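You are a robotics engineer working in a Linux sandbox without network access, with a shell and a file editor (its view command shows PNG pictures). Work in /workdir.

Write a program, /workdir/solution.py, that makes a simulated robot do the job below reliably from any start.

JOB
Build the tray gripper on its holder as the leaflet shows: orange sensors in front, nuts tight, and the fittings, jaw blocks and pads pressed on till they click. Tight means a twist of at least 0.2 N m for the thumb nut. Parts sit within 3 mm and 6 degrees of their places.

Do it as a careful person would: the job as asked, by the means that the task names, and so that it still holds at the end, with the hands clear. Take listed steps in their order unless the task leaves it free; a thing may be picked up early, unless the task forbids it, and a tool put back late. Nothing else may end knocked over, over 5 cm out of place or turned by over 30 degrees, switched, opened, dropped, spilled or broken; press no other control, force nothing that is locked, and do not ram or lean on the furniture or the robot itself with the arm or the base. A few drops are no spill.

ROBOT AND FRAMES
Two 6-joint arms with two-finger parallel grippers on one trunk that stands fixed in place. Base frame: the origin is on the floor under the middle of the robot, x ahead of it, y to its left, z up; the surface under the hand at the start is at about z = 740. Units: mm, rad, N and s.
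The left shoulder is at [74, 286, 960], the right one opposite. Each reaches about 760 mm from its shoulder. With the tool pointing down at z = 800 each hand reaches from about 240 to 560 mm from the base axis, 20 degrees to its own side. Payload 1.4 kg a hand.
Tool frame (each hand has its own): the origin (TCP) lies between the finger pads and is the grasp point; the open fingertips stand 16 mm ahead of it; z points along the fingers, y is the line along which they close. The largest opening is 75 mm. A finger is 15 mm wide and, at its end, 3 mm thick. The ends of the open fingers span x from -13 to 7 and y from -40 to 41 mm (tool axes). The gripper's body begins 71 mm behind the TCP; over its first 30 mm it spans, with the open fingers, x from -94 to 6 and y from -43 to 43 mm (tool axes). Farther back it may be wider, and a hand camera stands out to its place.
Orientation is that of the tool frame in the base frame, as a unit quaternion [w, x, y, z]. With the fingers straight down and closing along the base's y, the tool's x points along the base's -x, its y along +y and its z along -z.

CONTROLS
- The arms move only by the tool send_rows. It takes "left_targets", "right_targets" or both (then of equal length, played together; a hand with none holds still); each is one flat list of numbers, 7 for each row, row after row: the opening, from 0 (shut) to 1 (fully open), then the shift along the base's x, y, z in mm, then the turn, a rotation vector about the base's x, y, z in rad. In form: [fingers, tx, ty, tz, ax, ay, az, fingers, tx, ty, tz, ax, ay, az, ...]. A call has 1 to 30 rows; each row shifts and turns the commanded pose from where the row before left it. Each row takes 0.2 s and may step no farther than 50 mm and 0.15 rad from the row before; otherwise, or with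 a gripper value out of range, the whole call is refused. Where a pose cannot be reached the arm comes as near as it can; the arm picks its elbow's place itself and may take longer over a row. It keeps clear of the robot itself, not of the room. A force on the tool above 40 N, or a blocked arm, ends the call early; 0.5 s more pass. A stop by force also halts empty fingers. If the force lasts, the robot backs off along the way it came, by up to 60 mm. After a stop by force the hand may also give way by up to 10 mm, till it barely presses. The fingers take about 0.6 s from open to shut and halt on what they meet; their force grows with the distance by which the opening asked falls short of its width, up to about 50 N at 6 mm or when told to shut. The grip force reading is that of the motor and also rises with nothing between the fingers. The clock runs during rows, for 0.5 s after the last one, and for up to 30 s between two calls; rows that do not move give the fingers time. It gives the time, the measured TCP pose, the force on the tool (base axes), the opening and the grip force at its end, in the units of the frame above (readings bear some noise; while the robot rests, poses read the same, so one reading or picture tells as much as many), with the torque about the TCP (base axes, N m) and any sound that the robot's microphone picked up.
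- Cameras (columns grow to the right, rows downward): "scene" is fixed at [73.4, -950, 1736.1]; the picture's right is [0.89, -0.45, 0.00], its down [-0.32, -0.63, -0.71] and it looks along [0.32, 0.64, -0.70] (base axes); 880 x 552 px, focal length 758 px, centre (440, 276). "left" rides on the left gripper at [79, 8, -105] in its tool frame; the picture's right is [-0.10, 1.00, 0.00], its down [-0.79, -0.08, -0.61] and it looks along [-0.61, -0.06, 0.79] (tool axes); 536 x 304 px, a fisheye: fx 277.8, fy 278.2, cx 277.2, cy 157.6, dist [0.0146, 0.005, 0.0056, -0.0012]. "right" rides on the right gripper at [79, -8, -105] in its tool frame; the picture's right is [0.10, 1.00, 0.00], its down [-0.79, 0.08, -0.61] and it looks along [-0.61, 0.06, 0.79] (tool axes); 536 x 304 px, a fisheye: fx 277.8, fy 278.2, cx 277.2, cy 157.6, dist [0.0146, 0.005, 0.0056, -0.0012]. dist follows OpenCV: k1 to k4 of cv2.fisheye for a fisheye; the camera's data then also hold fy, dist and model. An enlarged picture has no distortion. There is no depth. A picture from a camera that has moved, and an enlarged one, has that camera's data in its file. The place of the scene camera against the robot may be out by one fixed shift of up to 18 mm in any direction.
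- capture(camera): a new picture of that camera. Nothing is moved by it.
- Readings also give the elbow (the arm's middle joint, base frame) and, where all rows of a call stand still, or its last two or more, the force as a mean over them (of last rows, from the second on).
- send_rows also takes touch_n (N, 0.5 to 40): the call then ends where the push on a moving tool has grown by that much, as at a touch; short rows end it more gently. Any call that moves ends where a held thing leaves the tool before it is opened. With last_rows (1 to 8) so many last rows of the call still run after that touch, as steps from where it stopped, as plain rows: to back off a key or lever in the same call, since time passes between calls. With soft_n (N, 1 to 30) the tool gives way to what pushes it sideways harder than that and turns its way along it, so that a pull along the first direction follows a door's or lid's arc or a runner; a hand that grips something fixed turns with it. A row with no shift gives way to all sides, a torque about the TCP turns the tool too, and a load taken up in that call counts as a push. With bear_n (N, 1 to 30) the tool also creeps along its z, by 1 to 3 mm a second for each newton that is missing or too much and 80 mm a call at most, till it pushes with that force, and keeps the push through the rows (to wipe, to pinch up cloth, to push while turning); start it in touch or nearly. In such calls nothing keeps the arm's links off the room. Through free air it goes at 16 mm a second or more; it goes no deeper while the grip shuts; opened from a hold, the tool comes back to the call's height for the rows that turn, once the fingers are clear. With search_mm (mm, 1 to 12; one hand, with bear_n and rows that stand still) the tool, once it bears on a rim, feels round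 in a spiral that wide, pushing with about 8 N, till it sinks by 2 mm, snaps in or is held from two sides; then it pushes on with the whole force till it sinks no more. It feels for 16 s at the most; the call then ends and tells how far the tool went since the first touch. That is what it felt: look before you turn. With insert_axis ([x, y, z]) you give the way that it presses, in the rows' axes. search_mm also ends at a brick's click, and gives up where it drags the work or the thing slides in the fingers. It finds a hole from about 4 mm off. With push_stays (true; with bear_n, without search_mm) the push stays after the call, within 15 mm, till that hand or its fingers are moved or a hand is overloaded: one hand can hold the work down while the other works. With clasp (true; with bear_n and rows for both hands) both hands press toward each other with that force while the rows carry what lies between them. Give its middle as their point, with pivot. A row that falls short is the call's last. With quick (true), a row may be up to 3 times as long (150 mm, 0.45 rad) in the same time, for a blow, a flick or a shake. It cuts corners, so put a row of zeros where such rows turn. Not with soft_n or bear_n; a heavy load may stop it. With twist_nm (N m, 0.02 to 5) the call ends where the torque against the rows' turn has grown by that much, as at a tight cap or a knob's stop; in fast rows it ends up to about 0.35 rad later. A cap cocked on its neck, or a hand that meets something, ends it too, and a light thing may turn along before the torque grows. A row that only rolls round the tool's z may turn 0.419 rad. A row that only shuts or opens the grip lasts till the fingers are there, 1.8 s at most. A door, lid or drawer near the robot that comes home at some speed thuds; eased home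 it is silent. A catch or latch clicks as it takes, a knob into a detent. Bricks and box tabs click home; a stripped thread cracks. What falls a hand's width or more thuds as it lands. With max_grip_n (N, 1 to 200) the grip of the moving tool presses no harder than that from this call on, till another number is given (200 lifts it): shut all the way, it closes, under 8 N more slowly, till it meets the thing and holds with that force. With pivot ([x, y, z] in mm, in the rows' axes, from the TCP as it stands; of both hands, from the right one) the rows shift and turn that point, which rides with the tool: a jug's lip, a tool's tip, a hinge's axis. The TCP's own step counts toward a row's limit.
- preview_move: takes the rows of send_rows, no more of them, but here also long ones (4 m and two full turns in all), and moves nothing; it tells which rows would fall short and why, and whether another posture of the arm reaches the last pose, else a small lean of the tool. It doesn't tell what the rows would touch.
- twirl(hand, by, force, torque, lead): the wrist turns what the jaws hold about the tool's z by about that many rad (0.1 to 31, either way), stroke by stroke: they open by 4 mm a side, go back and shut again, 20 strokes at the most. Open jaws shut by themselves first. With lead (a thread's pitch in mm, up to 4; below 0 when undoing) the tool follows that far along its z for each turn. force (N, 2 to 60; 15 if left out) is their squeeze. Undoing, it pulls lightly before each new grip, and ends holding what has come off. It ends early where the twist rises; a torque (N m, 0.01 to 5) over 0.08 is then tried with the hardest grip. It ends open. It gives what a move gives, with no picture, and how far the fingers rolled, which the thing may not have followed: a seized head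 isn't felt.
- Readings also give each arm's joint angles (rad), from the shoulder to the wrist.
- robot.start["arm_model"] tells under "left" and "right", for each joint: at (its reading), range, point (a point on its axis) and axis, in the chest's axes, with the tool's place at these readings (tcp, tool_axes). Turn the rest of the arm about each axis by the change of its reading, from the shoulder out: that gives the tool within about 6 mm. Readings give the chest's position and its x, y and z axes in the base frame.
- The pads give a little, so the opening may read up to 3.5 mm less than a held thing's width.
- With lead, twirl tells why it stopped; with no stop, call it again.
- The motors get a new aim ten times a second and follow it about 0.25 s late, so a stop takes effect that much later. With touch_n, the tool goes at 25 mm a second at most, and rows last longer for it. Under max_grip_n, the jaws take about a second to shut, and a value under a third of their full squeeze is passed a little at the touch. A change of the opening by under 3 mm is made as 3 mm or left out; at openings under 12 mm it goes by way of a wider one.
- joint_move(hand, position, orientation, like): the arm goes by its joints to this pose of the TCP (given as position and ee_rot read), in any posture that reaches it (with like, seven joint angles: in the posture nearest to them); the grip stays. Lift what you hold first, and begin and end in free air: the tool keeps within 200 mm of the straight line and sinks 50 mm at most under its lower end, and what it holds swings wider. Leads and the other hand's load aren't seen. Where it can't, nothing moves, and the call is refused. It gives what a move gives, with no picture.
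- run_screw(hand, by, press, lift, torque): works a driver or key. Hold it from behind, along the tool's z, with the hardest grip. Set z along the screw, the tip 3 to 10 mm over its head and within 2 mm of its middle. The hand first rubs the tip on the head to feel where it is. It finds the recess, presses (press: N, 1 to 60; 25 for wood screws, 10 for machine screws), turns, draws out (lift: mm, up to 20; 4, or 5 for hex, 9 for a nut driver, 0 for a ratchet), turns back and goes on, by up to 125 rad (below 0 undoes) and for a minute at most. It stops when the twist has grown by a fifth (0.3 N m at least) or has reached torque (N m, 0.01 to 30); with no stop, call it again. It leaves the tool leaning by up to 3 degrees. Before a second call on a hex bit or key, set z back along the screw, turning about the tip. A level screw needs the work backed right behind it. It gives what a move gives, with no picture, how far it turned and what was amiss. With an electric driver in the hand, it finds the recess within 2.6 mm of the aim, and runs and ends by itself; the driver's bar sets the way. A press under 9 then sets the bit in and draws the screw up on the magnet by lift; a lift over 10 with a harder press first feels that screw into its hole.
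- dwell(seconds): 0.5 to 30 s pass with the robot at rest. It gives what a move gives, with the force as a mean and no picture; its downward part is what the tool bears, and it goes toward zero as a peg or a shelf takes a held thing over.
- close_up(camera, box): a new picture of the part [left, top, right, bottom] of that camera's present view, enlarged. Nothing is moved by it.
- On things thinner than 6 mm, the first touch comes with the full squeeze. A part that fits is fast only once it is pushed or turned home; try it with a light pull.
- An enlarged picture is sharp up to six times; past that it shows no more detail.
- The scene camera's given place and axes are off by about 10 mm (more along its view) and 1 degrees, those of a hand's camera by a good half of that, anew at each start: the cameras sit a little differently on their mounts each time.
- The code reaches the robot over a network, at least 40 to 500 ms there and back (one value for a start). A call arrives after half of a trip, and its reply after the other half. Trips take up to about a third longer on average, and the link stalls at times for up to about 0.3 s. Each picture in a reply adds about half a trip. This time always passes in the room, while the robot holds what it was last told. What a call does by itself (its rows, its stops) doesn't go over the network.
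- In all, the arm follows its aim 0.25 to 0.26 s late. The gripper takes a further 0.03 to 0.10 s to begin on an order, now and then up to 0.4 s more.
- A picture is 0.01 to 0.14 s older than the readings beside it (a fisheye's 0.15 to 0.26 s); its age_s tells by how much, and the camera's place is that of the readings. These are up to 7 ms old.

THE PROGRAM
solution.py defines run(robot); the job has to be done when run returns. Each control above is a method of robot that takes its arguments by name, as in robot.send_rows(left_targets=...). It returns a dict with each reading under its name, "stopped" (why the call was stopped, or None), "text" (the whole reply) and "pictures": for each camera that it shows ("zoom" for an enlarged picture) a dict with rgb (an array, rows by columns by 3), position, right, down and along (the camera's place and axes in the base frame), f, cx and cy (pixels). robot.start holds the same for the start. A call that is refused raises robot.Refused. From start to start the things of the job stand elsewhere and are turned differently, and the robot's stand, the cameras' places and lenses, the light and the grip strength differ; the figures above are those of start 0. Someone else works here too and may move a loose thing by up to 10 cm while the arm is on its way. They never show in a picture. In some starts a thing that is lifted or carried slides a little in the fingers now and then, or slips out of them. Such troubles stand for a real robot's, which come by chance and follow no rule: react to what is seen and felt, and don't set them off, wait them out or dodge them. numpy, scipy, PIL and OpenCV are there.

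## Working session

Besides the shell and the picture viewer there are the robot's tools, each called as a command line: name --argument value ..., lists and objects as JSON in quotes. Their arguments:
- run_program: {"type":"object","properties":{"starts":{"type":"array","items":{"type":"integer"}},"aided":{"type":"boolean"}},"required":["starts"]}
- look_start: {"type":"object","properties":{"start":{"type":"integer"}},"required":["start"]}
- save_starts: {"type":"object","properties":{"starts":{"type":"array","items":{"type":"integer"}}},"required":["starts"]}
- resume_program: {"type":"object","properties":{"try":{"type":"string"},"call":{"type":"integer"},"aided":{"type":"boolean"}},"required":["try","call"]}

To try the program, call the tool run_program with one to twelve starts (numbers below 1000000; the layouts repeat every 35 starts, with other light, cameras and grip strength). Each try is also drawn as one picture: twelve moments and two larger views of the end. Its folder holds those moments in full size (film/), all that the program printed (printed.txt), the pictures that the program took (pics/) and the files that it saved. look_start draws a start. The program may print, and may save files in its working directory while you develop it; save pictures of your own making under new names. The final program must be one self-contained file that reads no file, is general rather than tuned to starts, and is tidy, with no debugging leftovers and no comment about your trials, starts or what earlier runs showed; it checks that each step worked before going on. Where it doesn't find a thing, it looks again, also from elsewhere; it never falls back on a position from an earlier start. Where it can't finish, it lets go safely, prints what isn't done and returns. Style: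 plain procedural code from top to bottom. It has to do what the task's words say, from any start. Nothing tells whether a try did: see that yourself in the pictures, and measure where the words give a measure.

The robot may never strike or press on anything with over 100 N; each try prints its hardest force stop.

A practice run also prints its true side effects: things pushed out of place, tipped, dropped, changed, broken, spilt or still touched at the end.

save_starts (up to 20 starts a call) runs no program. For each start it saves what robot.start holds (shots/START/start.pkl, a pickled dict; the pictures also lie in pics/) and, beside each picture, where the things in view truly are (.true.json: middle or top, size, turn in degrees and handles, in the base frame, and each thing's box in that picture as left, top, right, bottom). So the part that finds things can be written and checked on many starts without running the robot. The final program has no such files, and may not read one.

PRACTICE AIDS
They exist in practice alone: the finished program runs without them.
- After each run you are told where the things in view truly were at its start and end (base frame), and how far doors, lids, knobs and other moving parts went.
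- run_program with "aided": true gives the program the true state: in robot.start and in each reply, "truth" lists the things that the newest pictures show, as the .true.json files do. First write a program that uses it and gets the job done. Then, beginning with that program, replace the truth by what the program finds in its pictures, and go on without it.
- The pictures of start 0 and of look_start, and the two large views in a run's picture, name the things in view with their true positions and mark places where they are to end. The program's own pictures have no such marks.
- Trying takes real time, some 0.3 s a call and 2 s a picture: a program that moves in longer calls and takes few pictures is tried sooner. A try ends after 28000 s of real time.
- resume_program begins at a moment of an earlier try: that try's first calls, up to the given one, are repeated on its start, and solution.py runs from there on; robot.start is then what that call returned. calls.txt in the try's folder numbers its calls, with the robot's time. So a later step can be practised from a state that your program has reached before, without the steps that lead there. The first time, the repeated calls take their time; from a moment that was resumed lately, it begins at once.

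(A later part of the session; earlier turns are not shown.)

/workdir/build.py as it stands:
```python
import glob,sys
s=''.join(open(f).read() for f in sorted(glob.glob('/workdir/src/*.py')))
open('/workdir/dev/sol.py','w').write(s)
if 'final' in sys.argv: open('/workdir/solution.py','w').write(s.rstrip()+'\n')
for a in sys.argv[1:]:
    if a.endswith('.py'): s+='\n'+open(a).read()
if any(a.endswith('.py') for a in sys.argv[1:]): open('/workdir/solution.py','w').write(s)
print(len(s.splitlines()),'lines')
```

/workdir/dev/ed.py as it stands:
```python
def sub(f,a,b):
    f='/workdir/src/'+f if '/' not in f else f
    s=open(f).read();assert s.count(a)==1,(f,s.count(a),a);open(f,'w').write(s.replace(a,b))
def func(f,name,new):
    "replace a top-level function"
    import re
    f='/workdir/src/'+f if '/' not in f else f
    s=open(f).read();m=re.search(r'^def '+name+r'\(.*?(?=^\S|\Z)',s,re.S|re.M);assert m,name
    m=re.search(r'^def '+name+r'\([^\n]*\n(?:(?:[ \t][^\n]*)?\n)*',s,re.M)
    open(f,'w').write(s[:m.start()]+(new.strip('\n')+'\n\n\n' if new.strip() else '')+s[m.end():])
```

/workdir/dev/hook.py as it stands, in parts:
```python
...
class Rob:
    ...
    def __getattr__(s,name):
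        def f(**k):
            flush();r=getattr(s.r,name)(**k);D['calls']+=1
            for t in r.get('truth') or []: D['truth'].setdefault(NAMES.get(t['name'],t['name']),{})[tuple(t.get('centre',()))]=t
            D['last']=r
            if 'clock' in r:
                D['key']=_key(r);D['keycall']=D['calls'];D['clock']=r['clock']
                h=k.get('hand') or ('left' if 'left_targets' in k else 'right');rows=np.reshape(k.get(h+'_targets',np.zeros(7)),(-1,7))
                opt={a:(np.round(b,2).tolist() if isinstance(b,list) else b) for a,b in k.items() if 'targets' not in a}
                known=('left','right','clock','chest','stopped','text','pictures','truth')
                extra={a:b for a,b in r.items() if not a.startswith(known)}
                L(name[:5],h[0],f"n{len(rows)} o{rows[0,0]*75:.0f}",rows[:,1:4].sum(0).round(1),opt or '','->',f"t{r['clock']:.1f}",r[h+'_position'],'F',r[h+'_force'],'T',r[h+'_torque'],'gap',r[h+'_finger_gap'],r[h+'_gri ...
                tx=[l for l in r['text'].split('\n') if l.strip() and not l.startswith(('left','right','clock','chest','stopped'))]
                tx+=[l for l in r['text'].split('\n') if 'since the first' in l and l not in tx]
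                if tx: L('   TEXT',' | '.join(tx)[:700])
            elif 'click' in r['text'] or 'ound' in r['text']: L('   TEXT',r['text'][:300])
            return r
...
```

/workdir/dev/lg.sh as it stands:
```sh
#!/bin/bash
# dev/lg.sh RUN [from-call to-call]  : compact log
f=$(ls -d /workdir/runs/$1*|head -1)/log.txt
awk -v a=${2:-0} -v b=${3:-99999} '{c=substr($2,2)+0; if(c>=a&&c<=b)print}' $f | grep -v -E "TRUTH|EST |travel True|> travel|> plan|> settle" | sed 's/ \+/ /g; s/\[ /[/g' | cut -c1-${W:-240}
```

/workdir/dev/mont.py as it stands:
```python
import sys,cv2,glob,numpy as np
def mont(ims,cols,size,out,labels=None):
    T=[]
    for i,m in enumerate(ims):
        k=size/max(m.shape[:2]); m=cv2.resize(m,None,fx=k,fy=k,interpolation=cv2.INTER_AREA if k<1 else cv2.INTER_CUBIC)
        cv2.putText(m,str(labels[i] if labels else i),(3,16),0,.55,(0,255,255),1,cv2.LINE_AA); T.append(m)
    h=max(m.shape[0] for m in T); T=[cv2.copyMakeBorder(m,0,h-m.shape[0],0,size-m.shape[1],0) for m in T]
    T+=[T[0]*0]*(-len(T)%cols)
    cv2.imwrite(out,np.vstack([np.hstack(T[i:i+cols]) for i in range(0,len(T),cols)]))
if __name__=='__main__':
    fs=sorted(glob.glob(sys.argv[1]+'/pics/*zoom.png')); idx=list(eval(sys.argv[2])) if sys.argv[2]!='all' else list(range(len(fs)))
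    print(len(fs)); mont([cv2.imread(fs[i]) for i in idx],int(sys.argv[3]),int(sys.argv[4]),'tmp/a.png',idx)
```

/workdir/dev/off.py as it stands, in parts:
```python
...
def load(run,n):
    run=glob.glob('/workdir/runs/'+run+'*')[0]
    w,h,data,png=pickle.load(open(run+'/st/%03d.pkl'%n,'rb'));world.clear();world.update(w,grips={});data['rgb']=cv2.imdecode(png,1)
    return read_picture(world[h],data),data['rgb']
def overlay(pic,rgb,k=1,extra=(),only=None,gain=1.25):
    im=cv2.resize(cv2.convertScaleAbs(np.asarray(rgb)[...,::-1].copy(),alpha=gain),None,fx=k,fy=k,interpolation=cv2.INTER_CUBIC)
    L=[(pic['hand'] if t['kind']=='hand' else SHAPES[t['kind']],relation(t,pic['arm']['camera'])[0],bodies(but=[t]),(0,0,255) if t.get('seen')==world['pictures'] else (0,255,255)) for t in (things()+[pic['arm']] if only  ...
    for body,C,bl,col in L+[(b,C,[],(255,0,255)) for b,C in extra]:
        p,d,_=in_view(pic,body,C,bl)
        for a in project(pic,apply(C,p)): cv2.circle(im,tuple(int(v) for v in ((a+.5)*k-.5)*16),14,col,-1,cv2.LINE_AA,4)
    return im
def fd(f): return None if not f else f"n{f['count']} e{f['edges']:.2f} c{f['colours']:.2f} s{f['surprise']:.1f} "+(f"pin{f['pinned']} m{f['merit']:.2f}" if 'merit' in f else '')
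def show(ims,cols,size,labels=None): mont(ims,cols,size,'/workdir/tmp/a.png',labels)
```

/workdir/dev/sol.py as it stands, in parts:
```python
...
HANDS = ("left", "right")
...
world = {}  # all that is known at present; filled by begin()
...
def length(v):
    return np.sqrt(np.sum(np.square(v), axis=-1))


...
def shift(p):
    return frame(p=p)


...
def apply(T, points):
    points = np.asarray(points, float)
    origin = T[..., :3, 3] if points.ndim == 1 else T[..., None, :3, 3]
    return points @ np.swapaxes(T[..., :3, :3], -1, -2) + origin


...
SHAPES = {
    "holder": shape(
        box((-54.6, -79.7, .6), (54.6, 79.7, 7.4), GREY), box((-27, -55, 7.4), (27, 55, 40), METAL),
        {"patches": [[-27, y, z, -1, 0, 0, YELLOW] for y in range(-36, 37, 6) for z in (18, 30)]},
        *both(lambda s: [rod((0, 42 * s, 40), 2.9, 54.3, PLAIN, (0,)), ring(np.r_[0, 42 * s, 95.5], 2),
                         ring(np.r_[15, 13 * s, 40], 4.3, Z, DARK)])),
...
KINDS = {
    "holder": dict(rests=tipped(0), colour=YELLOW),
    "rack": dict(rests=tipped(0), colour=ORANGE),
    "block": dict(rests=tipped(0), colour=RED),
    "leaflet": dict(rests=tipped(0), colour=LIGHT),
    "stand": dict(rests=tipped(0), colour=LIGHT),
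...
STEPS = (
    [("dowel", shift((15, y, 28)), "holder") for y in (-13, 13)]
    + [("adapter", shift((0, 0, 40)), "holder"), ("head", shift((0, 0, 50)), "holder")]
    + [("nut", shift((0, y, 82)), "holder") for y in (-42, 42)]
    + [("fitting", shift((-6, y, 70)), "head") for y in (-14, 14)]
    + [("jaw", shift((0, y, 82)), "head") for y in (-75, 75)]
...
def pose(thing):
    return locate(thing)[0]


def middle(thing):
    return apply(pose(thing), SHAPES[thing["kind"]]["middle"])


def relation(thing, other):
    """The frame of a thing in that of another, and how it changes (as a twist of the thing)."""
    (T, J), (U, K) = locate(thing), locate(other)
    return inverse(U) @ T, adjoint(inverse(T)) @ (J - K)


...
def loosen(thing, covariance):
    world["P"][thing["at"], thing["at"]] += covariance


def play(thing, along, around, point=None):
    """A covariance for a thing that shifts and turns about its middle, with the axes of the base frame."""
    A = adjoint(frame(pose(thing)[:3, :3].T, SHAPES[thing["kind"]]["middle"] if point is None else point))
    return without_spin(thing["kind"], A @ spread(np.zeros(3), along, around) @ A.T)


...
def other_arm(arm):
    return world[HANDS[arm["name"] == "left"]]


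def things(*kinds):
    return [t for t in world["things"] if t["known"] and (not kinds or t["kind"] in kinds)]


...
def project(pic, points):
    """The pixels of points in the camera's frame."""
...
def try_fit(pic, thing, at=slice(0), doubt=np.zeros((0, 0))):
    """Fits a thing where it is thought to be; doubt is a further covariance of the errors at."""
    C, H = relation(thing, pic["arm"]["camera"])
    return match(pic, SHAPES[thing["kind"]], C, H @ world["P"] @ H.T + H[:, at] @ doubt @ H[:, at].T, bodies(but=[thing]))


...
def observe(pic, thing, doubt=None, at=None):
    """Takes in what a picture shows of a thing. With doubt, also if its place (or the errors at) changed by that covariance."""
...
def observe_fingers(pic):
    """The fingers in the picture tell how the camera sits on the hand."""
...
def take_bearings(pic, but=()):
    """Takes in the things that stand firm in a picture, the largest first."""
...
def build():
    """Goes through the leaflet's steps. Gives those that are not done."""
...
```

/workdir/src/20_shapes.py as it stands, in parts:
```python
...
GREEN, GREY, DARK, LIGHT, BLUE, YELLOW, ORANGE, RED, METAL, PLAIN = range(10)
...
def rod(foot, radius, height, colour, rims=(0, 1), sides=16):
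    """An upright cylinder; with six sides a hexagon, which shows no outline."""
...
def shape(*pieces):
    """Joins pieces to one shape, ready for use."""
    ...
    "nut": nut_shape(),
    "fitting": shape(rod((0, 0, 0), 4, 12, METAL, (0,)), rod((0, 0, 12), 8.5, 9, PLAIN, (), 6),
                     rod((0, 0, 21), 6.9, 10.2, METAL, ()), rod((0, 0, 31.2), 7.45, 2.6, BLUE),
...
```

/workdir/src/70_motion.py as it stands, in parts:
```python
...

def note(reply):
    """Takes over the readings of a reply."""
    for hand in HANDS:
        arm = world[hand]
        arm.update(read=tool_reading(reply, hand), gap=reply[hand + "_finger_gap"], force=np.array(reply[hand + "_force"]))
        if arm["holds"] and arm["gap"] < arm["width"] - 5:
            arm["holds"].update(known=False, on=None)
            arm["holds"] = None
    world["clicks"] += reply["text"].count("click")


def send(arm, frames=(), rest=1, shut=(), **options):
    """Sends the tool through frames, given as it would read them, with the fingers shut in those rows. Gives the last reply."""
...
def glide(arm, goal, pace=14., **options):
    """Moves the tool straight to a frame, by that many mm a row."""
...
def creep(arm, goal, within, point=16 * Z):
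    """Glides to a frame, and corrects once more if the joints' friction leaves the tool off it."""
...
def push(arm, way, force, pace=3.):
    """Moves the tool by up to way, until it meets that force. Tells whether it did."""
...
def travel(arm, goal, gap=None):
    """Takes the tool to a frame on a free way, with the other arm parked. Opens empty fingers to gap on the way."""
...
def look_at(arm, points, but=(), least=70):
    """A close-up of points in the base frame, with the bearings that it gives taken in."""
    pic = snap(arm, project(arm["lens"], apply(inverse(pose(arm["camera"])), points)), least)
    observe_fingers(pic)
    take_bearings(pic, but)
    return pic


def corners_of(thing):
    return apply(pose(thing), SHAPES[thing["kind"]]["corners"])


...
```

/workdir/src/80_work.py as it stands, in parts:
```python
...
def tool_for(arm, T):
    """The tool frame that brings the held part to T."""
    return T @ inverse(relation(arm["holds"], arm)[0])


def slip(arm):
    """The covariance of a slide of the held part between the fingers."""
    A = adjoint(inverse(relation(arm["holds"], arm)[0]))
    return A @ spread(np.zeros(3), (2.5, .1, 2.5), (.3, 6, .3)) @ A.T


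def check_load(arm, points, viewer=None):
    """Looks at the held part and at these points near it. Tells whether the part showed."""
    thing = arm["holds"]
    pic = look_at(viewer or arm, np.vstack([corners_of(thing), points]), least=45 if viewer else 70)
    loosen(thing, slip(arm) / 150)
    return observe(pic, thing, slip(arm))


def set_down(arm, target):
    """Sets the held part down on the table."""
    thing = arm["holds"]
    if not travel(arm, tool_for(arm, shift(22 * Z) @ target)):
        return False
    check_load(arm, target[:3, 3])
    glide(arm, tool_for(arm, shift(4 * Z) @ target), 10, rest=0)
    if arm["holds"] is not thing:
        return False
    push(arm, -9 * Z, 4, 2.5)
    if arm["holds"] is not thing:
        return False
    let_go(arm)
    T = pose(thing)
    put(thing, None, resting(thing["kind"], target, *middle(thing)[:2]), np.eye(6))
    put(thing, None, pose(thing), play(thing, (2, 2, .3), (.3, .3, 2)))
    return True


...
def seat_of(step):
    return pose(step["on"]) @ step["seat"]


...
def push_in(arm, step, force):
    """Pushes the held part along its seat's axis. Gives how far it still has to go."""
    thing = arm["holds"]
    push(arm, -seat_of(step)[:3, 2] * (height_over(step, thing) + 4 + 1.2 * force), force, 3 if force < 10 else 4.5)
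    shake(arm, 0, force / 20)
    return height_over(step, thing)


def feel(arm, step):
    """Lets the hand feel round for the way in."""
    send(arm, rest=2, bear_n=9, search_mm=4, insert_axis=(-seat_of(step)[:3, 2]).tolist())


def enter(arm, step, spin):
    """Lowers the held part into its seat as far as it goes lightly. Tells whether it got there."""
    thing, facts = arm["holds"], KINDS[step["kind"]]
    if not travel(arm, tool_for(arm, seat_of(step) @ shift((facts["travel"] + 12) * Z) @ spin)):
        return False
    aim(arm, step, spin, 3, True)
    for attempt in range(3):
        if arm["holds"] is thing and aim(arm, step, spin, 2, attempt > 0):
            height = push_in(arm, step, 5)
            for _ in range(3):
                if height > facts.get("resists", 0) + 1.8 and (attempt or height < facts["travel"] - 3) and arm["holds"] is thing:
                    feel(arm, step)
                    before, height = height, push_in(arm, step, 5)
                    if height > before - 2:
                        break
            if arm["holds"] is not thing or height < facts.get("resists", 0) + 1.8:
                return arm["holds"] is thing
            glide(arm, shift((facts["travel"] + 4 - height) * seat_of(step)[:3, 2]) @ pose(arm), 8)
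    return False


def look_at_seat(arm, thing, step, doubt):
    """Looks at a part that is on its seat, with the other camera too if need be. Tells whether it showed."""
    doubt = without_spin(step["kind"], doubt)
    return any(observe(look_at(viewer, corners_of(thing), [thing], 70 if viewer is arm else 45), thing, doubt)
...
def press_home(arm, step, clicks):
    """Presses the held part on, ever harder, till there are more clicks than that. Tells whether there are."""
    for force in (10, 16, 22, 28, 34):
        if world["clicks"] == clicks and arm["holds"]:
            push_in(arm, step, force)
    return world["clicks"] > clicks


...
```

```bash
cd /workdir && W=230 dev/lg.sh 014 | grep -v -E "fit (holder|stand|block|plate|pad|adapter|rack)" | grep -v -E "quick" | head -220
```

```text
 75.1 c0 RESUME (np.float64(1.8102533632417273), '/workdir/snaps/k295.6_16934_11881.pkl')
 76.4 c1 send_ r n5 o34 [-0. -6. 41.5] -> t297.3 [429.4, -95.1, 886.9] F [0.4, -0.1, 0.1] T [-0.01, -0.02, -0.02] gap 34.4 0.1 
 76.4 c1 > tighten nut nut
 78.2 c2 send_ r n7 o39 [5.4 -2.1 1. ] -> t299.6 [434.6, -96.3, 889.0] F [-0.3, 0.3, -0.5] T [0.01, 0.0, -0.03] gap 38.4 0.0 
 78.2 c2 > look_at_seat right nut nut arr
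 80.0 c3 PIC 1 r zoom f960
 80.1 c3 fit head n141 e0.82 c0.95 s1.6 [-0.2 0.3 -0.2] 0.2deg
 80.1 c3 fit nut n94 e0.95 c0.95 s0.3 [-0. -0.1 0.4] 0.1deg
 80.1 c3 < look_at_seat True [0.3 -0.2 1.4] yaw99.3 tilt0.2
 81.7 c4 send_ r n5 o39 [-2.7 4.4 -42.7] -> t301.9 [431.6, -92.2, 847.6] F [0.4, 0.0, 0.1] T [-0.01, -0.01, 0.0] gap 38.4 0.1 
 82.6 c5 send_ r n2 o39 [-0.6 0.9 -1.8] -> t303.0 [430.6, -91.2, 844.3] F [1.2, -0.8, 0.0] T [0.03, 0.01, -0.03] gap 38.4 0.0 
 89.7 c6 > look_at_seat right nut nut arr
 91.8 c7 PIC 2 r zoom f1005
 91.8 c7 fit head n105 e0.70 c0.92 s2.6 [-0. 0.5 0.4] 0.2deg
 91.9 c7 fit nut n94 e0.88 c0.95 s1.0 [-0. -0. -0.6] 12.2deg
 91.9 c7 < look_at_seat True [0.3 -0.2 0.7] yaw87.1 tilt0.2
 93.0 c8 send_ r n2 o39 [-1.4 1.2 0.9] -> t310.3 [430.6, -91.0, 845.7] F [-0.2, 1.4, 0.5] T [-0.02, 0.02, 0.0] gap 39.2 0.1 
 93.0 c8 > twist_home right nut arr 0.73
 94.3 c9 send_ r n1 o0 [0. 0. 0.] -> t311.5 [431.3, -90.5, 846.4] F [-0.5, -1.2, -0.4] T [0.13, -0.19, -0.01] gap 24.8 50.3 
 106.0 c10 send_ r n27 o0 [-2.9 2.9 -1.2] {'twist_nm': 0.3} -> t318.0 [429.1, -89.2, 845.1] F [0.1, -1.3, 0.4] T [-0.08, -0.03, 0.09] gap 24.8 49.8 
 107.3 c11 send_ r n1 o39 [0. 0. 0.] -> t319.2 [428.5, -88.3, 845.0] F [0.9, -0.5, 0.2] T [-0.03, 0.02, 0.0] gap 38.8 0.0 
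 111.8 c13 send_ r n1 o0 [0. 0. 0.] -> t324.1 [431.9, -91.6, 846.1] F [0.5, -0.1, -0.1] T [0.05, 0.08, 0.09] gap 23.6 49.8 
 114.8 c14 send_ r n27 o0 [-2.4 2.7 -1.7] {'twist_nm': 0.3} -> t325.7 [432.3, -92.8, 846.2] F [-0.7, 1.8, 0.7] T [-0.08, -0.02, 0.05] gap 23.2 50.1 row 3: the torque grew by the amount asked [reset] 
 116.9 c15 send_ r n1 o39 [0. 0. 0.] -> t326.9 [432.4, -92.7, 846.1] F [-0.7, 0.7, -0.2] T [0.0, 0.0, -0.02] gap 39.2 0.1 
 119.3 c17 send_ r n1 o0 [0. 0. 0.] -> t329.3 [432.6, -93.2, 844.6] F [-0.4, 0.3, 0.1] T [0.03, -0.03, -0.01] gap 24.4 50.3 
 121.8 c18 send_ r n27 o0 [-2.8 4. -0.3] {'twist_nm': 0.4} -> t330.8 [431.6, -91.6, 844.9] F [3.4, 2.7, 0.2] T [-0.16, 0.27, -0.15] gap 23.2 49.7 row 4: the torque grew by the amount asked [reset] 
 123.2 c19 send_ r n1 o39 [0. 0. 0.] -> t332.0 [432.6, -91.7, 844.5] F [0.4, 0.2, -0.1] T [-0.01, 0.0, -0.01] gap 39.2 0.1 
 124.1 c20 < twist_home True 
 124.1 c20 > look_at_seat right nut nut arr
 125.6 c21 PIC 3 r zoom f1002
 125.7 c21 fit head n108 e0.80 c1.00 s3.6 [-0.1 1.3 0.1] 0.4deg
 125.7 c21 fit nut n91 e0.99 c1.00 s0.3 [-0. 0.1 -0.4] 6.3deg
 125.7 c21 < look_at_seat True [0.3 -0.2 0.4] yaw80.9 tilt0.1
 127.3 c22 send_ r n5 o39 [3.3 -5.4 41.4] -> t335.8 [434.2, -98.4, 884.5] F [0.1, 0.1, -1.0] T [0.0, 0.01, -0.01] gap 39.2 0.0 
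 127.3 c22 < tighten True 
 127.3 c22 True
 127.3 c22 > survey
 127.3 c22 < survey None 
 127.3 c22 SNAP call 22
 127.3 c22 > fit_part nut
 127.4 c22 < plan leg [372. -162. 748.] cost3.1 right w25.1 finalTrue [436.5 -13.5 822.1] yaw-60.8 tilt0.1
 127.4 c22 > take nut leg
 131.7 c23 send_ r n30 o35 [-66.1 -58.3 -61.2] -> t342.6 [368.1, -156.4, 825.3] F [0.0, 0.2, -0.1] T [0.03, 0.02, -0.01] gap 35.2 0.0 
 132.5 c24 send_ r n3 o35 [-0.7 -0.2 -20. ] -> t344.0 [368.2, -156.3, 804.9] F [0.4, 0.4, 0.8] T [-0.03, -0.03, 0.0] gap 35.2 0.2 
 134.5 c25 PIC 4 r zoom f982
 134.6 c25 fit nut n94 e0.97 c1.00 s3.7 [-0.8 -1.4 -0.2] 0.4deg
 135.9 c26 send_ r n6 o35 [-0.6 -1.9 -41.9] -> t346.4 [367.7, -157.8, 763.2] F [-0.7, -0.6, 1.2] T [0.0, -0.05, 0.01] gap 35.2 0.1 
 137.5 c27 PIC 5 r zoom f1001
 137.6 c27 fit nut n94 e0.95 c1.00 s6.1 [-0.7 0.9 -0. ] 0.3deg
 138.6 c28 send_ r n2 o35 [-0.6 0.2 -2.5] -> t348.1 [367.0, -157.7, 761.1] F [-0.2, 1.1, 0.5] T [-0.02, 0.01, 0.01] gap 35.2 0.1 
 139.9 c29 send_ r n1 o0 [0. 0. 0.] -> t349.2 [367.3, -158.7, 760.9] F [0.1, 0.3, 2.0] T [0.02, 0.01, 0.01] gap 23.2 50.6 
 141.8 c30 send_ r n3 o0 [0. 0. 29.9] -> t350.5 [366.0, -159.1, 790.1] F [0.5, 0.2, -0.9] T [-0.01, 0.01, 0.0] gap 23.2 49.8 
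 141.8 c30 < take True 
 141.8 c30 > install right nut [0. 0. 0.] yaw-60.0 tilt0.0
 141.8 c30 > enter right nut [0. 0. 0.] yaw-60.0 tilt0.0
 145.1 c31 send_ r n11 o0 [63.4 151.2 80.1] -> t353.5 [429.2, -7.4, 871.3] F [-0.2, -0.9, -0.8] T [0.04, -0.03, 0.0] gap 23.2 49.9 
 146.7 c32 PIC 6 r zoom f1000
 146.8 c32 fit head n69 e0.30 c1.00 s14.3 [0.1 -1.8 0.5] 0.2deg
 146.9 c32 fit nut n64 e0.78 c1.00 s1.6 [0.2 0. 0.4] 0.8deg
 146.9 c32 fit nut wide n64 e0.81 c1.00 s0.9 [0.1 0.1 0.6] 0.9deg
 149.2 c33 PIC 7 l zoom f1141
 149.3 c33 fit head n264 e0.83 c0.97 s3.7 [-0.1 -0.5 -0.5] 0.1deg
 149.4 c33 fit nut n78 e0.96 c1.00 s4.3 [-0.2 -0.6 -1.1] 0.9deg
 151.7 c34 send_ r n2 o0 [-0.1 1.2 -9.1] -> t356.1 [429.7, -6.9, 861.6] F [1.8, 1.1, 0.1] T [0.02, -0.01, 0.0] gap 23.2 50.2 
 153.3 c35 PIC 8 r zoom f1000
 153.4 c35 fit head n68 e0.66 c1.00 s10.0 [0.3 -1.6 -0.6] 0.4deg
 153.4 c35 fit head wobble n62 e0.79 c1.00 s2.0 [0.4 -2.3 -0.9] 0.3deg
 153.5 c35 fit nut n64 e0.81 c0.95 s1.2 [-0. 0.2 0.5] 0.3deg
 153.5 c35 fit nut wide n64 e0.81 c0.95 s0.8 [-0.1 0.4 0.8] 0.4deg
 155.4 c36 send_ r n2 o0 [1.5 -1.2 -1. ] -> t357.9 [430.6, -7.3, 860.7] F [-0.3, -0.6, -0.3] T [-0.04, 0.02, -0.01] gap 23.2 50.0 
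 157.0 c37 send_ r n2 o0 [0.2 -2.4 -1. ] -> t359.0 [431.2, -9.6, 859.4] F [-2.3, -2.6, 0.2] T [-0.03, -0.02, -0.01] gap 23.2 49.9 
 157.0 c37 > push_in right nut 5
 159.7 c38 send_ r n9 o0 [-0. 0. -25.3] {'touch_n': 5} -> t360.8 [431.1, -8.9, 850.6] F [-2.1, -0.8, -0.7] T [0.0, -0.11, -0.03] gap 23.2 50.2 row 5: TOUCH 
 159.7 c38 < push_in 6.6 [0.3 0.3 6.6] yaw-60.1 tilt0.1
 159.7 c38 < enter True 
 160.9 c39 send_ r n1 o35 [0. 0. 0.] -> t362.0 [432.1, -9.4, 851.2] F [-1.1, -0.3, 0.8] T [0.0, 0.01, -0.01] gap 35.2 0.0 
 162.1 c40 send_ r n5 o35 [0.3 -0.5 42. ] -> t363.7 [432.7, -10.3, 891.6] F [-1.2, 0.5, -0.4] T [0.01, 0.01, -0.01] gap 35.2 0.0 
 162.1 c40 > seated right nut nut [0. 0. 0.] yaw-60.0 tilt0.0
 162.1 c40 > look_at_seat right nut nut arr
 164.1 c41 PIC 9 r zoom f964
 164.2 c41 fit head n110 e0.70 c1.00 s0.8 [0.1 0.2 0.5] 0.1deg
 164.2 c41 fit nut n94 e1.00 c0.95 s2.4 [0.2 0. 0.9] 7.5deg
 164.2 c41 < look_at_seat True [0.2 -0.1 6.3] yaw-52.7 tilt0.5
 164.2 c41 < seated True [0.2 -0.1 6.3] yaw-52.7 tilt0.5
 164.2 c41 > tighten nut nut
 169.4 c42 send_ r n29 o39 [4.7 -3.9 2. ] -> t371.0 [436.5, -14.8, 895.2] F [0.2, 0.6, -0.1] T [-0.01, 0.03, -0.03] gap 39.2 0.1 
 169.4 c42 > look_at_seat right nut nut arr
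 170.9 c43 PIC 10 r zoom f968
 171.0 c43 fit head n133 e0.83 c1.00 s1.6 [0.2 0.1 0.5] 0.5deg
 171.0 c43 fit nut n94 e0.94 c1.00 s0.8 [0.1 -0.4 0.1] 0.2deg
 171.0 c43 < look_at_seat True [0.1 -0.2 6.1] yaw-52.8 tilt0.5
 172.4 c44 send_ r n5 o39 [-5.6 8.8 -42.8] -> t373.3 [430.8, -6.3, 853.9] F [-0.1, 0.5, 0.1] T [-0.02, 0.01, 0.0] gap 39.2 0.2 
 173.2 c45 send_ r n2 o39 [-0.8 -0. -2.2] -> t374.5 [430.2, -6.5, 851.3] F [0.0, -0.7, -0.2] T [0.01, -0.02, -0.01] gap 39.2 0.1 
 193.9 c49 > look_at_seat right nut nut arr
 195.4 c50 PIC 11 r zoom f1001
 195.5 c50 fit head n93 e0.86 c1.00 s1.9 [-0.4 0.4 0.2] 0.1deg
 195.5 c50 fit nut n94 e0.96 c0.95 s3.9 [0. 0.1 -2.1] 6.3deg
 195.5 c50 < look_at_seat True [0.2 -0.1 4. ] yaw-46.6 tilt0.4
 217.7 c54 > look_at_seat right nut nut arr
 219.2 c55 PIC 12 r zoom f1003
 219.2 c55 fit head n90 e0.81 c1.00 s1.1 [0.3 0.4 0.1] 0.2deg
 219.3 c55 fit head wobble n90 e0.82 c1.00 s0.5 [0.3 0.2 0.5] 0.2deg
 219.3 c55 fit nut n94 e0.91 c1.00 s5.0 [0.1 -0.2 -2. ] 12.0deg
 219.3 c55 < look_at_seat True [0.2 -0.2 2. ] yaw-34.7 tilt0.5
 232.6 c57 > look_at_seat right nut nut arr
 234.5 c58 PIC 13 r zoom f1001
 234.5 c58 fit head n98 e0.82 c1.00 s1.4 [0.2 -0.2 -0.1] 0.1deg
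 234.6 c58 fit head wobble n98 e0.83 c1.00 s0.2 [0.3 -0.1 -0.1] 0.2deg
 234.6 c58 fit nut n94 e0.99 c1.00 s1.9 [0.1 -0. -1.3] 2.1deg
 234.6 c58 < look_at_seat True [0.2 -0.2 0.7] yaw-36.8 tilt0.5
 235.4 c59 send_ r n2 o39 [1.2 -0.2 -0.6] -> t433.2 [430.3, -4.9, 848.1] F [-1.2, -0.9, -0.2] T [-0.01, -0.03, -0.01] gap 39.2 0.1 
 236.2 c60 send_ r n2 o39 [0.1 -1.9 -1.5] -> t434.3 [429.7, -7.8, 845.0] F [1.0, 0.5, -0.2] T [-0.03, 0.01, 0.03] gap 39.2 0.1 
 236.2 c60 > twist_home right nut arr 0.69
 237.2 c61 send_ r n1 o0 [0. 0. 0.] -> t435.5 [430.7, -6.2, 846.2] F [-0.5, 0.0, 0.2] T [0.08, -0.14, 0.02] gap 24.4 50.0 
 246.0 c62 send_ r n27 o0 [-2.9 1.9 -0.3] {'twist_nm': 0.3} -> t441.6 [429.4, -6.7, 845.1] F [2.1, 0.9, 0.3] T [-0.05, -0.03, -0.04] gap 23.2 50.0 
 247.2 c63 send_ r n1 o39 [0. 0. 0.] -> t442.7 [428.1, -6.2, 846.5] F [-1.6, -0.6, -0.2] T [-0.03, -0.01, 0.02] gap 39.2 0.0 
 251.3 c65 send_ r n1 o0 [0. 0. 0.] -> t447.6 [431.6, -6.6, 845.8] F [-1.5, -1.2, -0.8] T [0.1, -0.2, 0.01] gap 24.4 49.9 
 256.8 c66 send_ r n27 o0 [-3.3 2. -0.9] {'twist_nm': 0.3} -> t451.2 [431.5, -6.1, 845.5] F [1.6, 1.8, 0.9] T [-0.04, -0.04, -0.07] gap 23.2 50.3 row 12: the torque grew by the amount asked [reset] 
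 258.2 c67 send_ r n1 o39 [0. 0. 0.] -> t452.3 [431.8, -6.8, 845.4] F [0.5, 0.4, -0.1] T [0.01, -0.03, -0.02] gap 39.2 0.0 
 261.6 c69 send_ r n1 o0 [0. 0. 0.] -> t455.8 [432.4, -7.8, 845.4] F [0.3, 0.2, -0.2] T [0.03, 0.01, 0.11] gap 23.6 50.3 
 263.7 c70 send_ r n27 o0 [-3.8 2.9 -0.4] {'twist_nm': 0.4} -> t457.3 [432.3, -8.0, 845.3] F [1.4, 1.5, 1.9] T [0.04, 0.08, 0.02] gap 23.2 50.4 row 3: the torque grew by the amount asked [reset] 
 265.0 c71 send_ r n1 o39 [0. 0. 0.] -> t458.4 [432.4, -8.2, 845.1] F [-0.3, 0.0, -0.5] T [0.0, -0.01, -0.01] gap 39.2 0.0 
 266.0 c72 < twist_home True 
 266.0 c72 > look_at_seat right nut nut arr
 267.6 c73 PIC 14 r zoom f1002
 267.6 c73 fit head n85 e0.81 c1.00 s6.2 [-1. 1.3 0.1] 0.3deg
 267.6 c73 fit head wobble n85 e0.84 c1.00 s0.7 [-1. 1.3 0.2] 0.3deg
 267.7 c73 fit nut n94 e0.99 c1.00 s0.4 [-0. 0. -0.5] 6.0deg
 267.7 c73 < look_at_seat True [0.2 -0.2 0.3] yaw-30.8 tilt0.4
 269.0 c74 send_ r n5 o39 [4.4 -4.7 41.5] -> t462.0 [434.0, -11.3, 885.1] F [-0.6, 0.3, -0.7] T [0.0, 0.03, 0.02] gap 39.2 0.0 
 269.0 c74 < tighten True 
 269.0 c74 < install True 
 269.0 c74 < fit_part True 
 269.0 c74 SNAP call 74
 269.0 c74 > fit_part fitting
 269.2 c74 < plan leg [303. -310. 763.] cost2.4 right w14.9 finalTrue [429.4 -69.1 810.3] yaw74.1 tilt0.0
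 269.2 c74 < plan leg [351. -311. 763.] cost2.3 right w14.9 finalTrue [429.4 -69.1 810.3] yaw74.1 tilt0.0
 269.2 c74 > take fitting leg
 273.1 c75 send_ r n21 o25 [-91.7 -294.7 -62.3] -> t467.1 [343.1, -305.4, 824.2] F [0.7, 0.4, -1.1] T [-0.02, 0.02, 0.0] gap 25.2 0.1 
 274.6 c76 PIC 15 r zoom f979
 274.7 c76 fit sensor n25 e1.00 c0.83 s0.5 [-0.4 0. -0. ] 0.5deg
 274.7 c76 fit fitting n58 e0.98 c1.00 s0.5 [-0.2 -0.1 0.3] 0.4deg
 276.5 c77 send_ r n6 o25 [5.2 -1.5 -40.9] -> t469.6 [348.3, -307.0, 784.1] F [-0.6, 0.5, 1.2] T [0.01, 0.0, 0.01] gap 25.2 0.1 
 278.0 c78 PIC 16 r zoom f994
 278.1 c78 fit fitting n23 e1.00 c0.73 s4.2 [-0.2 0.9 0.2] 0.1deg
 278.1 c78 fit fitting n59 e0.92 c1.00 s3.6 [-0.4 0.5 0.1] 0.3deg
 279.3 c79 send_ r n2 o25 [-0.2 1. -3.1] -> t471.3 [348.1, -307.2, 781.8] F [-0.4, -0.1, 0.6] T [0.0, -0.01, 0.03] gap 25.2 0.1 
 280.2 c80 send_ r n2 o25 [0.3 1.8 -1. ] -> t472.4 [348.4, -305.1, 780.3] F [-1.4, 0.5, 0.3] T [-0.01, 0.02, 0.02] gap 25.2 0.0 
 281.4 c81 send_ r n1 o0 [0. 0. 0.] -> t473.5 [348.7, -305.2, 780.3] F [0.6, -0.3, -0.1] T [0.0, -0.01, -0.02] gap 15.2 50.0 
 282.9 c82 send_ r n3 o0 [-0.1 -0. 23.9] -> t474.9 [347.9, -304.9, 802.7] F [0.9, -0.1, 0.3] T [-0.02, -0.01, 0.03] gap 15.2 50.1 
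 282.9 c82 < take True 
 282.9 c82 > install right fitting [0. 0. 0.] yaw75.0 tilt0.0
 282.9 c82 > enter right fitting [0. 0. 0.] yaw75.0 tilt0.0
 287.7 c83 send_ r n16 o0 [75. 242.8 67.7] -> t478.8 [423.2, -62.5, 871.2] F [0.9, 0.3, 0.9] T [-0.06, 0.0, 0.0] gap 15.2 49.3 
 290.0 c84 PIC 17 r zoom f985
 290.1 c84 fit head n46 e0.78 c0.92 s1.1 [-0.1 0.3 -0.1] 0.2deg
 290.1 c84 fit nut n78 e0.94 c0.95 s1.1 [-0.2 -0.3 0.1] 0.2deg
 290.1 c84 fit nut n55 e0.95 c0.88 s0.5 [-0.1 0.1 0.1] 0.2deg
 290.1 c84 fit fitting n58 e0.69 c1.00 s8.7 [-0.5 0.3 0.7] 0.0deg
 290.2 c84 fit fitting wide n54 e0.80 c1.00 s10.0 [0. -0.1 1.6] 2.7deg
 292.4 c85 PIC 18 l zoom f1071
 292.5 c85 fit head n243 e0.84 c1.00 s2.6 [-0.2 -0.2 -0.3] 0.0deg
 292.6 c85 fit fitting n25 e0.92 c1.00 s0.5 [0. 0.3 -0.3] 0.0deg
 294.5 c86 send_ r n2 o0 [1.5 0.9 -11.8] -> t481.3 [425.1, -61.0, 859.9] F [0.5, 0.8, 0.3] T [-0.03, 0.01, 0.03] gap 15.2 49.9 
 295.8 c87 send_ r n2 o0 [-0.7 -0.5 -0.3] -> t482.5 [424.7, -61.6, 859.0] F [-0.5, -1.4, -0.9] T [-0.01, -0.03, -0.02] gap 15.2 49.8 
 297.6 c88 PIC 19 r zoom f991
 297.7 c88 fit head n29 e0.86 c1.00 s3.3 [0.3 0.1 -0.4] 0.1deg
 297.7 c88 fit nut n82 e0.91 c0.95 s1.1 [0.1 0.2 -0. ] 0.1deg
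 297.8 c88 fit nut n50 e0.98 c0.91 s0.0 [0. 0. -0.] 0.1deg
 297.8 c88 fit fitting n55 e0.87 c1.00 s7.7 [-0.3 -0.6 -0.1] 2.2deg
 299.7 c89 send_ r n2 o0 [0.1 0.1 -0. ] -> t484.2 [424.5, -62.4, 858.2] F [0.0, 0.0, -0.2] T [-0.02, 0.0, 0.0] gap 15.2 50.6 
 300.9 c90 send_ r n2 o0 [0.2 0.4 0.5] -> t485.3 [424.2, -61.5, 858.2] F [-1.5, -0.3, -0.1] T [0.01, -0.01, -0.03] gap 15.2 49.9 
 300.9 c90 > push_in right fitting 5
 302.7 c91 send_ r n8 o0 [-0. 0. -23.3] {'touch_n': 5} -> t486.6 [424.1, -61.8, 857.0] F [1.2, 1.3, 1.5] T [-0.04, 0.0, -0.01] gap 15.2 49.5 row 3: TOUCH 
 302.7 c91 < push_in 12.11 [-0.6 0. 12.1] yaw74.8 tilt0.2
 304.3 c92 send_ r n2 o0 [-0. -0. 3.9] -> t487.7 [425.3, -61.5, 860.5] F [0.1, -0.3, -1.7] T [0.02, 0.02, -0.01] gap 15.2 50.8 
 306.1 c93 PIC 20 r zoom f990
 306.2 c93 fit head n31 e0.87 c0.91 s6.6 [0.3 -0.3 -0.6] 0.2deg
 306.2 c93 fit nut n80 e0.93 c0.95 s0.3 [-0. -0. -0.2] 0.1deg
 306.2 c93 fit nut n57 e0.96 c0.92 s0.2 [0.1 0. -0.1] 0.1deg
 306.3 c93 fit fitting n53 e0.79 c1.00 s5.3 [0.2 0.4 0.1] 1.5deg
 306.3 c93 fit fitting wide n52 e0.81 c1.00 s3.1 [0.3 0.6 -0.1] 1.7deg
 308.6 c94 PIC 21 l zoom f1068
 308.7 c94 fit head n239 e0.80 c1.00 s2.6 [-0.2 -0.3 -0.3] 0.0deg
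 308.8 c94 fit fitting n24 e0.92 c1.00 s1.0 [0. -0.1 0.5] 0.2deg
 310.8 c95 send_ r n2 o0 [0.5 -1.2 -1.4] -> t490.2 [425.3, -61.8, 860.1] F [-1.1, -0.6, 0.2] T [-0.03, -0.01, 0.01] gap 15.2 50.3 
 312.1 c96 send_ r n2 o0 [-0.3 -0.9 -1.8] -> t491.4 [424.6, -63.3, 857.9] F [-0.1, -0.2, 0.4] T [0.01, 0.02, 0.0] gap 15.2 49.7 
 312.1 c96 > push_in right fitting 5
 315.0 c97 send_ r n8 o0 [-0. -0. -23.6] {'touch_n': 5} -> t493.3 [425.0, -62.8, 847.1] F [0.9, -1.1, 1.2] T [0.06, -0.01, -0.01] gap 15.2 50.1 row 6: TOUCH 
 315.0 c97 < push_in 3.07 [0.2 -0.7 3.1] yaw75.1 tilt0.1
 315.0 c97 < enter True 
 315.0 c97 > press_home right fitting 0
 315.0 c97 > push_in right fitting 10
 317.5 c98 send_ r n5 o0 [-0. -0. -19.1] {'touch_n': 10} -> t494.8 [424.7, -62.4, 846.7] F [-0.8, 0.4, 2.5] T [-0.01, -0.03, -0.01] gap 15.2 50.2 row 4: TOUCH 
 317.5 c98 < push_in 2.48 [0.2 -0.8 2.5] yaw75.1 tilt0.1
 317.5 c98 > push_in right fitting 16
 320.3 c99 send_ r n6 o0 [-0. -0. -25.7] {'touch_n': 16} -> t496.3 [424.8, -62.5, 846.4] F [-1.7, -0.8, 1.7] T [0.03, -0.01, -0.01] gap 15.2 50.5 row 4: TOUCH 
 320.3 c99 < push_in 2.13 [0.1 -0.7 2.1] yaw75.1 tilt0.1
 320.3 c99 > push_in right fitting 22
 323.6 c100 send_ r n8 o0 [-0. -0. -32.5] {'touch_n': 22} -> t498.1 [425.4, -63.0, 844.4] F [-2.1, -1.5, 1.2] T [0.19, -0.18, -0.03] gap 15.2 50.2 row 6: TOUCH {'heard': 'snap'}
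 323.6 c100 TEXT heard: snap
 323.6 c100 < push_in 0.24 [0.7 -1. 0.2] yaw75.0 tilt0.1
 323.6 c100 > push_in right fitting 28
 327.2 c101 send_ r n9 o0 [-0. -0. -37.8] {'touch_n': 28} -> t500.2 [424.9, -63.2, 842.6] F [-1.1, 0.4, 4.2] T [0.0, 0.01, 0.0] gap 15.2 49.6 row 7: TOUCH 
 327.2 c101 < push_in -1.94 [0.6 -1.7 -1.9] yaw74.9 tilt0.5
 327.2 c101 > push_in right fitting 34
 334.7 c102 send_ r n10 o0 [-0. -0. -42.9] {'touch_n': 34} -> t503.4 [424.7, -63.3, 838.4] F [-1.6, -0.9, 5.6] T [0.12, -0.14, 0.02] gap 15.2 49.7 row 9: the force on the tool passed its limit at 44 N (the readings are from after 
 334.7 c102 TEXT stops so far: 1, the hardest at 44 N
 334.8 c102 < push_in -5.67 [0.7 -1.9 -5.7] yaw74.4 tilt0.8
 334.8 c102 < press_home False 
 334.8 c102 < install False 
 334.8 c102 Traceback (most recent call last):
 File "solution.py", line 1916, in run
 main()
 ~~~~^^
 File "solution.py", line 1933, in main
 build()
 ~~~~~^^
 File "solution.py", line 1804, in build
 if not fit_part(step):
```

```bash
cd /workdir && cat > dev/z.py <<'E'
# python3 dev/z.py RUN "pics" kind [cols size]: enlarged crops round the thing of that kind nearest the working hand, refitted
import sys
from off import *
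run,ns,kind=sys.argv[1],eval(sys.argv[2]),sys.argv[3];ims=[]
def nearest(kind):
    held=[world[h]['holds'] for h in HANDS if world[h]['holds'] and world[h]['holds']['kind']==kind]
    return held[0] if held else min(things(kind),key=lambda t:min(length(middle(t)-pose(world[h])[:3,3]) for h in HANDS))
for n in ns:
    pic,rgb=load(run,n);observe_fingers(pic);t=nearest(kind);take_bearings(pic,[t])
    f=try_fit(pic,t,t['at'],play(t,1,1));print(n,fd(f))
    C=f['C'] if f else relation(t,pic['arm']['camera'])[0];px=project(pic,apply(C,SHAPES[kind]['corners']));c=(px.min(0)+px.max(0))/2;r=(px.max(0)-px.min(0)).max()/2+12;k=max(1,int(420/r))
    im=overlay(pic,rgb,k,[(SHAPES[kind],C)],[]);im=cv2.copyMakeBorder(im,900,900,900,900,0);c=(c*k).astype(int)+900;r=int(r*k)
    ims.append(im[c[1]-r:c[1]+r,c[0]-r:c[0]+r])
show(ims,int(sys.argv[4]) if len(sys.argv)>4 else 3,int(sys.argv[5]) if len(sys.argv)>5 else 600,ns)
E
sed -i 's/16),14,col,-1,cv2.LINE_AA,4)/16),14+4*k,col,-1,cv2.LINE_AA,4)/' dev/off.py
python3 dev/z.py 014 "[15,16,17,18,19,21]" fitting
```

```text
15 n58 e0.97 c1.00 s0.4 
16 n59 e0.92 c1.00 s0.6 
17 n55 e0.91 c1.00 s5.4 
18 n25 e0.92 c1.00 s0.5 
19 n55 e0.93 c1.00 s3.7 
21 n28 e0.79 c1.00 s5.4 
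```

View /workdir/tmp/a.png

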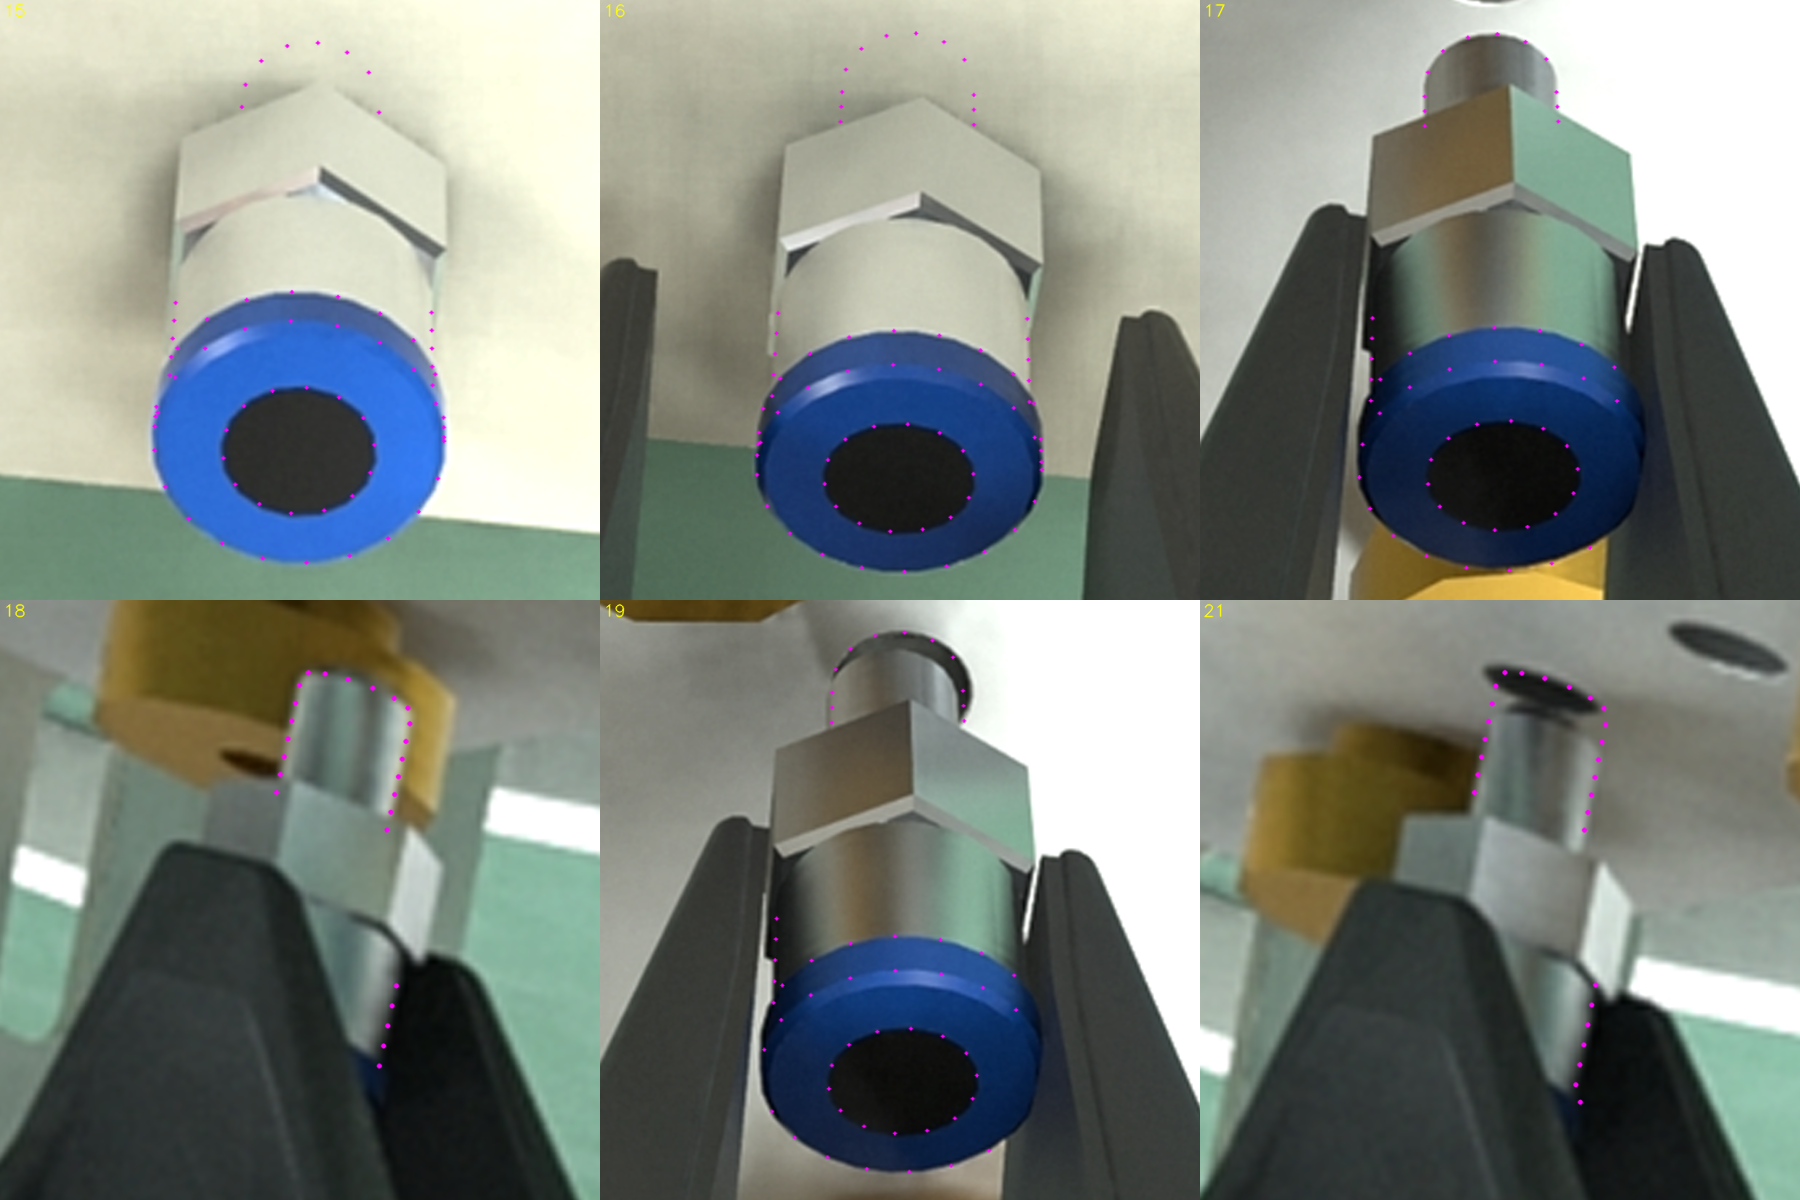

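```bash
cd /workdir && python3 - <<'E'
import sys;sys.path.insert(0,'dev')
from ed import *
sub('70_motion.py','''    world["clicks"] += reply["text"].count("click")


def send''','''    listen(reply)


def send''')
sub('70_motion.py','''    world["clicks"] += reply["text"].count("click")
''','''    listen(reply)
''')
sub('70_motion.py','''def note(reply):''','''def listen(reply):
    world["clicks"] += any(sound in str(reply.get("heard", "")) for sound in ("snap", "click"))


def note(reply):''')
sub('80_work.py','for force in (10, 16, 22, 28, 34):','for force in (12, 17, 22, 27):')
func('80_work.py','enter','''
def enter(arm, step, spin):
    """Lowers the held part into its seat as far as it goes lightly. Tells whether it got there."""
    thing, facts = arm["holds"], KINDS[step["kind"]]
    deep_enough = facts.get("resists", 0) + 1.8
    if not travel(arm, tool_for(arm, seat_of(step) @ shift((facts["travel"] + 12) * Z) @ spin)):
        return False
    for _ in range(3):
        if not aim(arm, step, spin):
            return False
        height = push_in(arm, step, 5)
        for _ in range(3):
            if deep_enough < height < facts["travel"] - 3 and arm["holds"]:
                height = push_in(arm, step, 9)
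            if height > deep_enough and arm["holds"]:
                feel(arm, step)
                before, height = height, push_in(arm, step, 5)
                if height > before - 2:
                    break
        if not arm["holds"] or height < deep_enough:
            return arm["holds"] is thing
        glide(arm, shift((facts["travel"] + 11 - height) * seat_of(step)[:3, 2]) @ pose(arm), 8)
    return False
''')
func('80_work.py','aim','''
def aim(arm, step, spin):
    """Looks at the held part and at the mouth of its seat from two sides, and brings the two together."""
    thing, depth = arm["holds"], KINDS[step["kind"]]["travel"]
    mouth = apply(seat_of(step), np.array([[-12, -12, depth], [12, 12, depth]]))
    if not sum(arm["holds"] is thing and check_load(arm, mouth, viewer) for viewer in (arm, other_arm(arm))):
        return False
    glide(arm, tool_for(arm, seat_of(step) @ shift((depth + 3) * Z) @ spin))
    look_at(arm, np.vstack([corners_of(thing), mouth]))
    if arm["holds"]:
        creep(arm, tool_for(arm, seat_of(step) @ shift((depth + 2) * Z) @ spin), .6)
    return arm["holds"] is thing
''')
func('80_work.py','check_load','''
def check_load(arm, points, viewer):
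    """Lets an arm's camera look at the held part and at these points near it. Tells whether the part showed."""
    thing = arm["holds"]
    pic = look_at(viewer, np.vstack([corners_of(thing), points]), least=70 if viewer is arm else 45)
    loosen(thing, slip(arm) / 150)
    return observe(pic, thing, slip(arm))
''')
sub('80_work.py','check_load(arm, target[:3, 3])','check_load(arm, target[:3, 3], arm)')
sub('80_work.py','''    thing = arm["holds"]
    push(arm, -seat_of''','''    thing = arm["holds"]
    if thing is None:
        return np.inf
    push(arm, -seat_of''')
sub('20_shapes.py','shape(rod((0, 0, 0), 4, 12, METAL, (0,)), rod((0, 0, 12), 8.5','shape(rod((0, 0, .7), 4, 11.3, METAL, (0,)), rod((0, 0, 0), 3.3, .7, PLAIN, (), 6), rod((0, 0, 12), 8.5')
s=open('dev/hook.py').read()
s=s.replace("elif 'click' in r['text'] or 'ound' in r['text']","elif 'heard' in r['text']")
open('dev/hook.py','w').write(s)
E
cat > dev/e1.py <<'E'
_inst=install
def install(*a):
    if not _inst(*a): raise Exception('install failed')
    return True
def main():
    for s,(kind,place,under) in zip(world['steps'],STEPS): s['place']=place
    build()
E
python3 build.py dev/hook.py dev/e1.py
```

```text
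1936 lines
```

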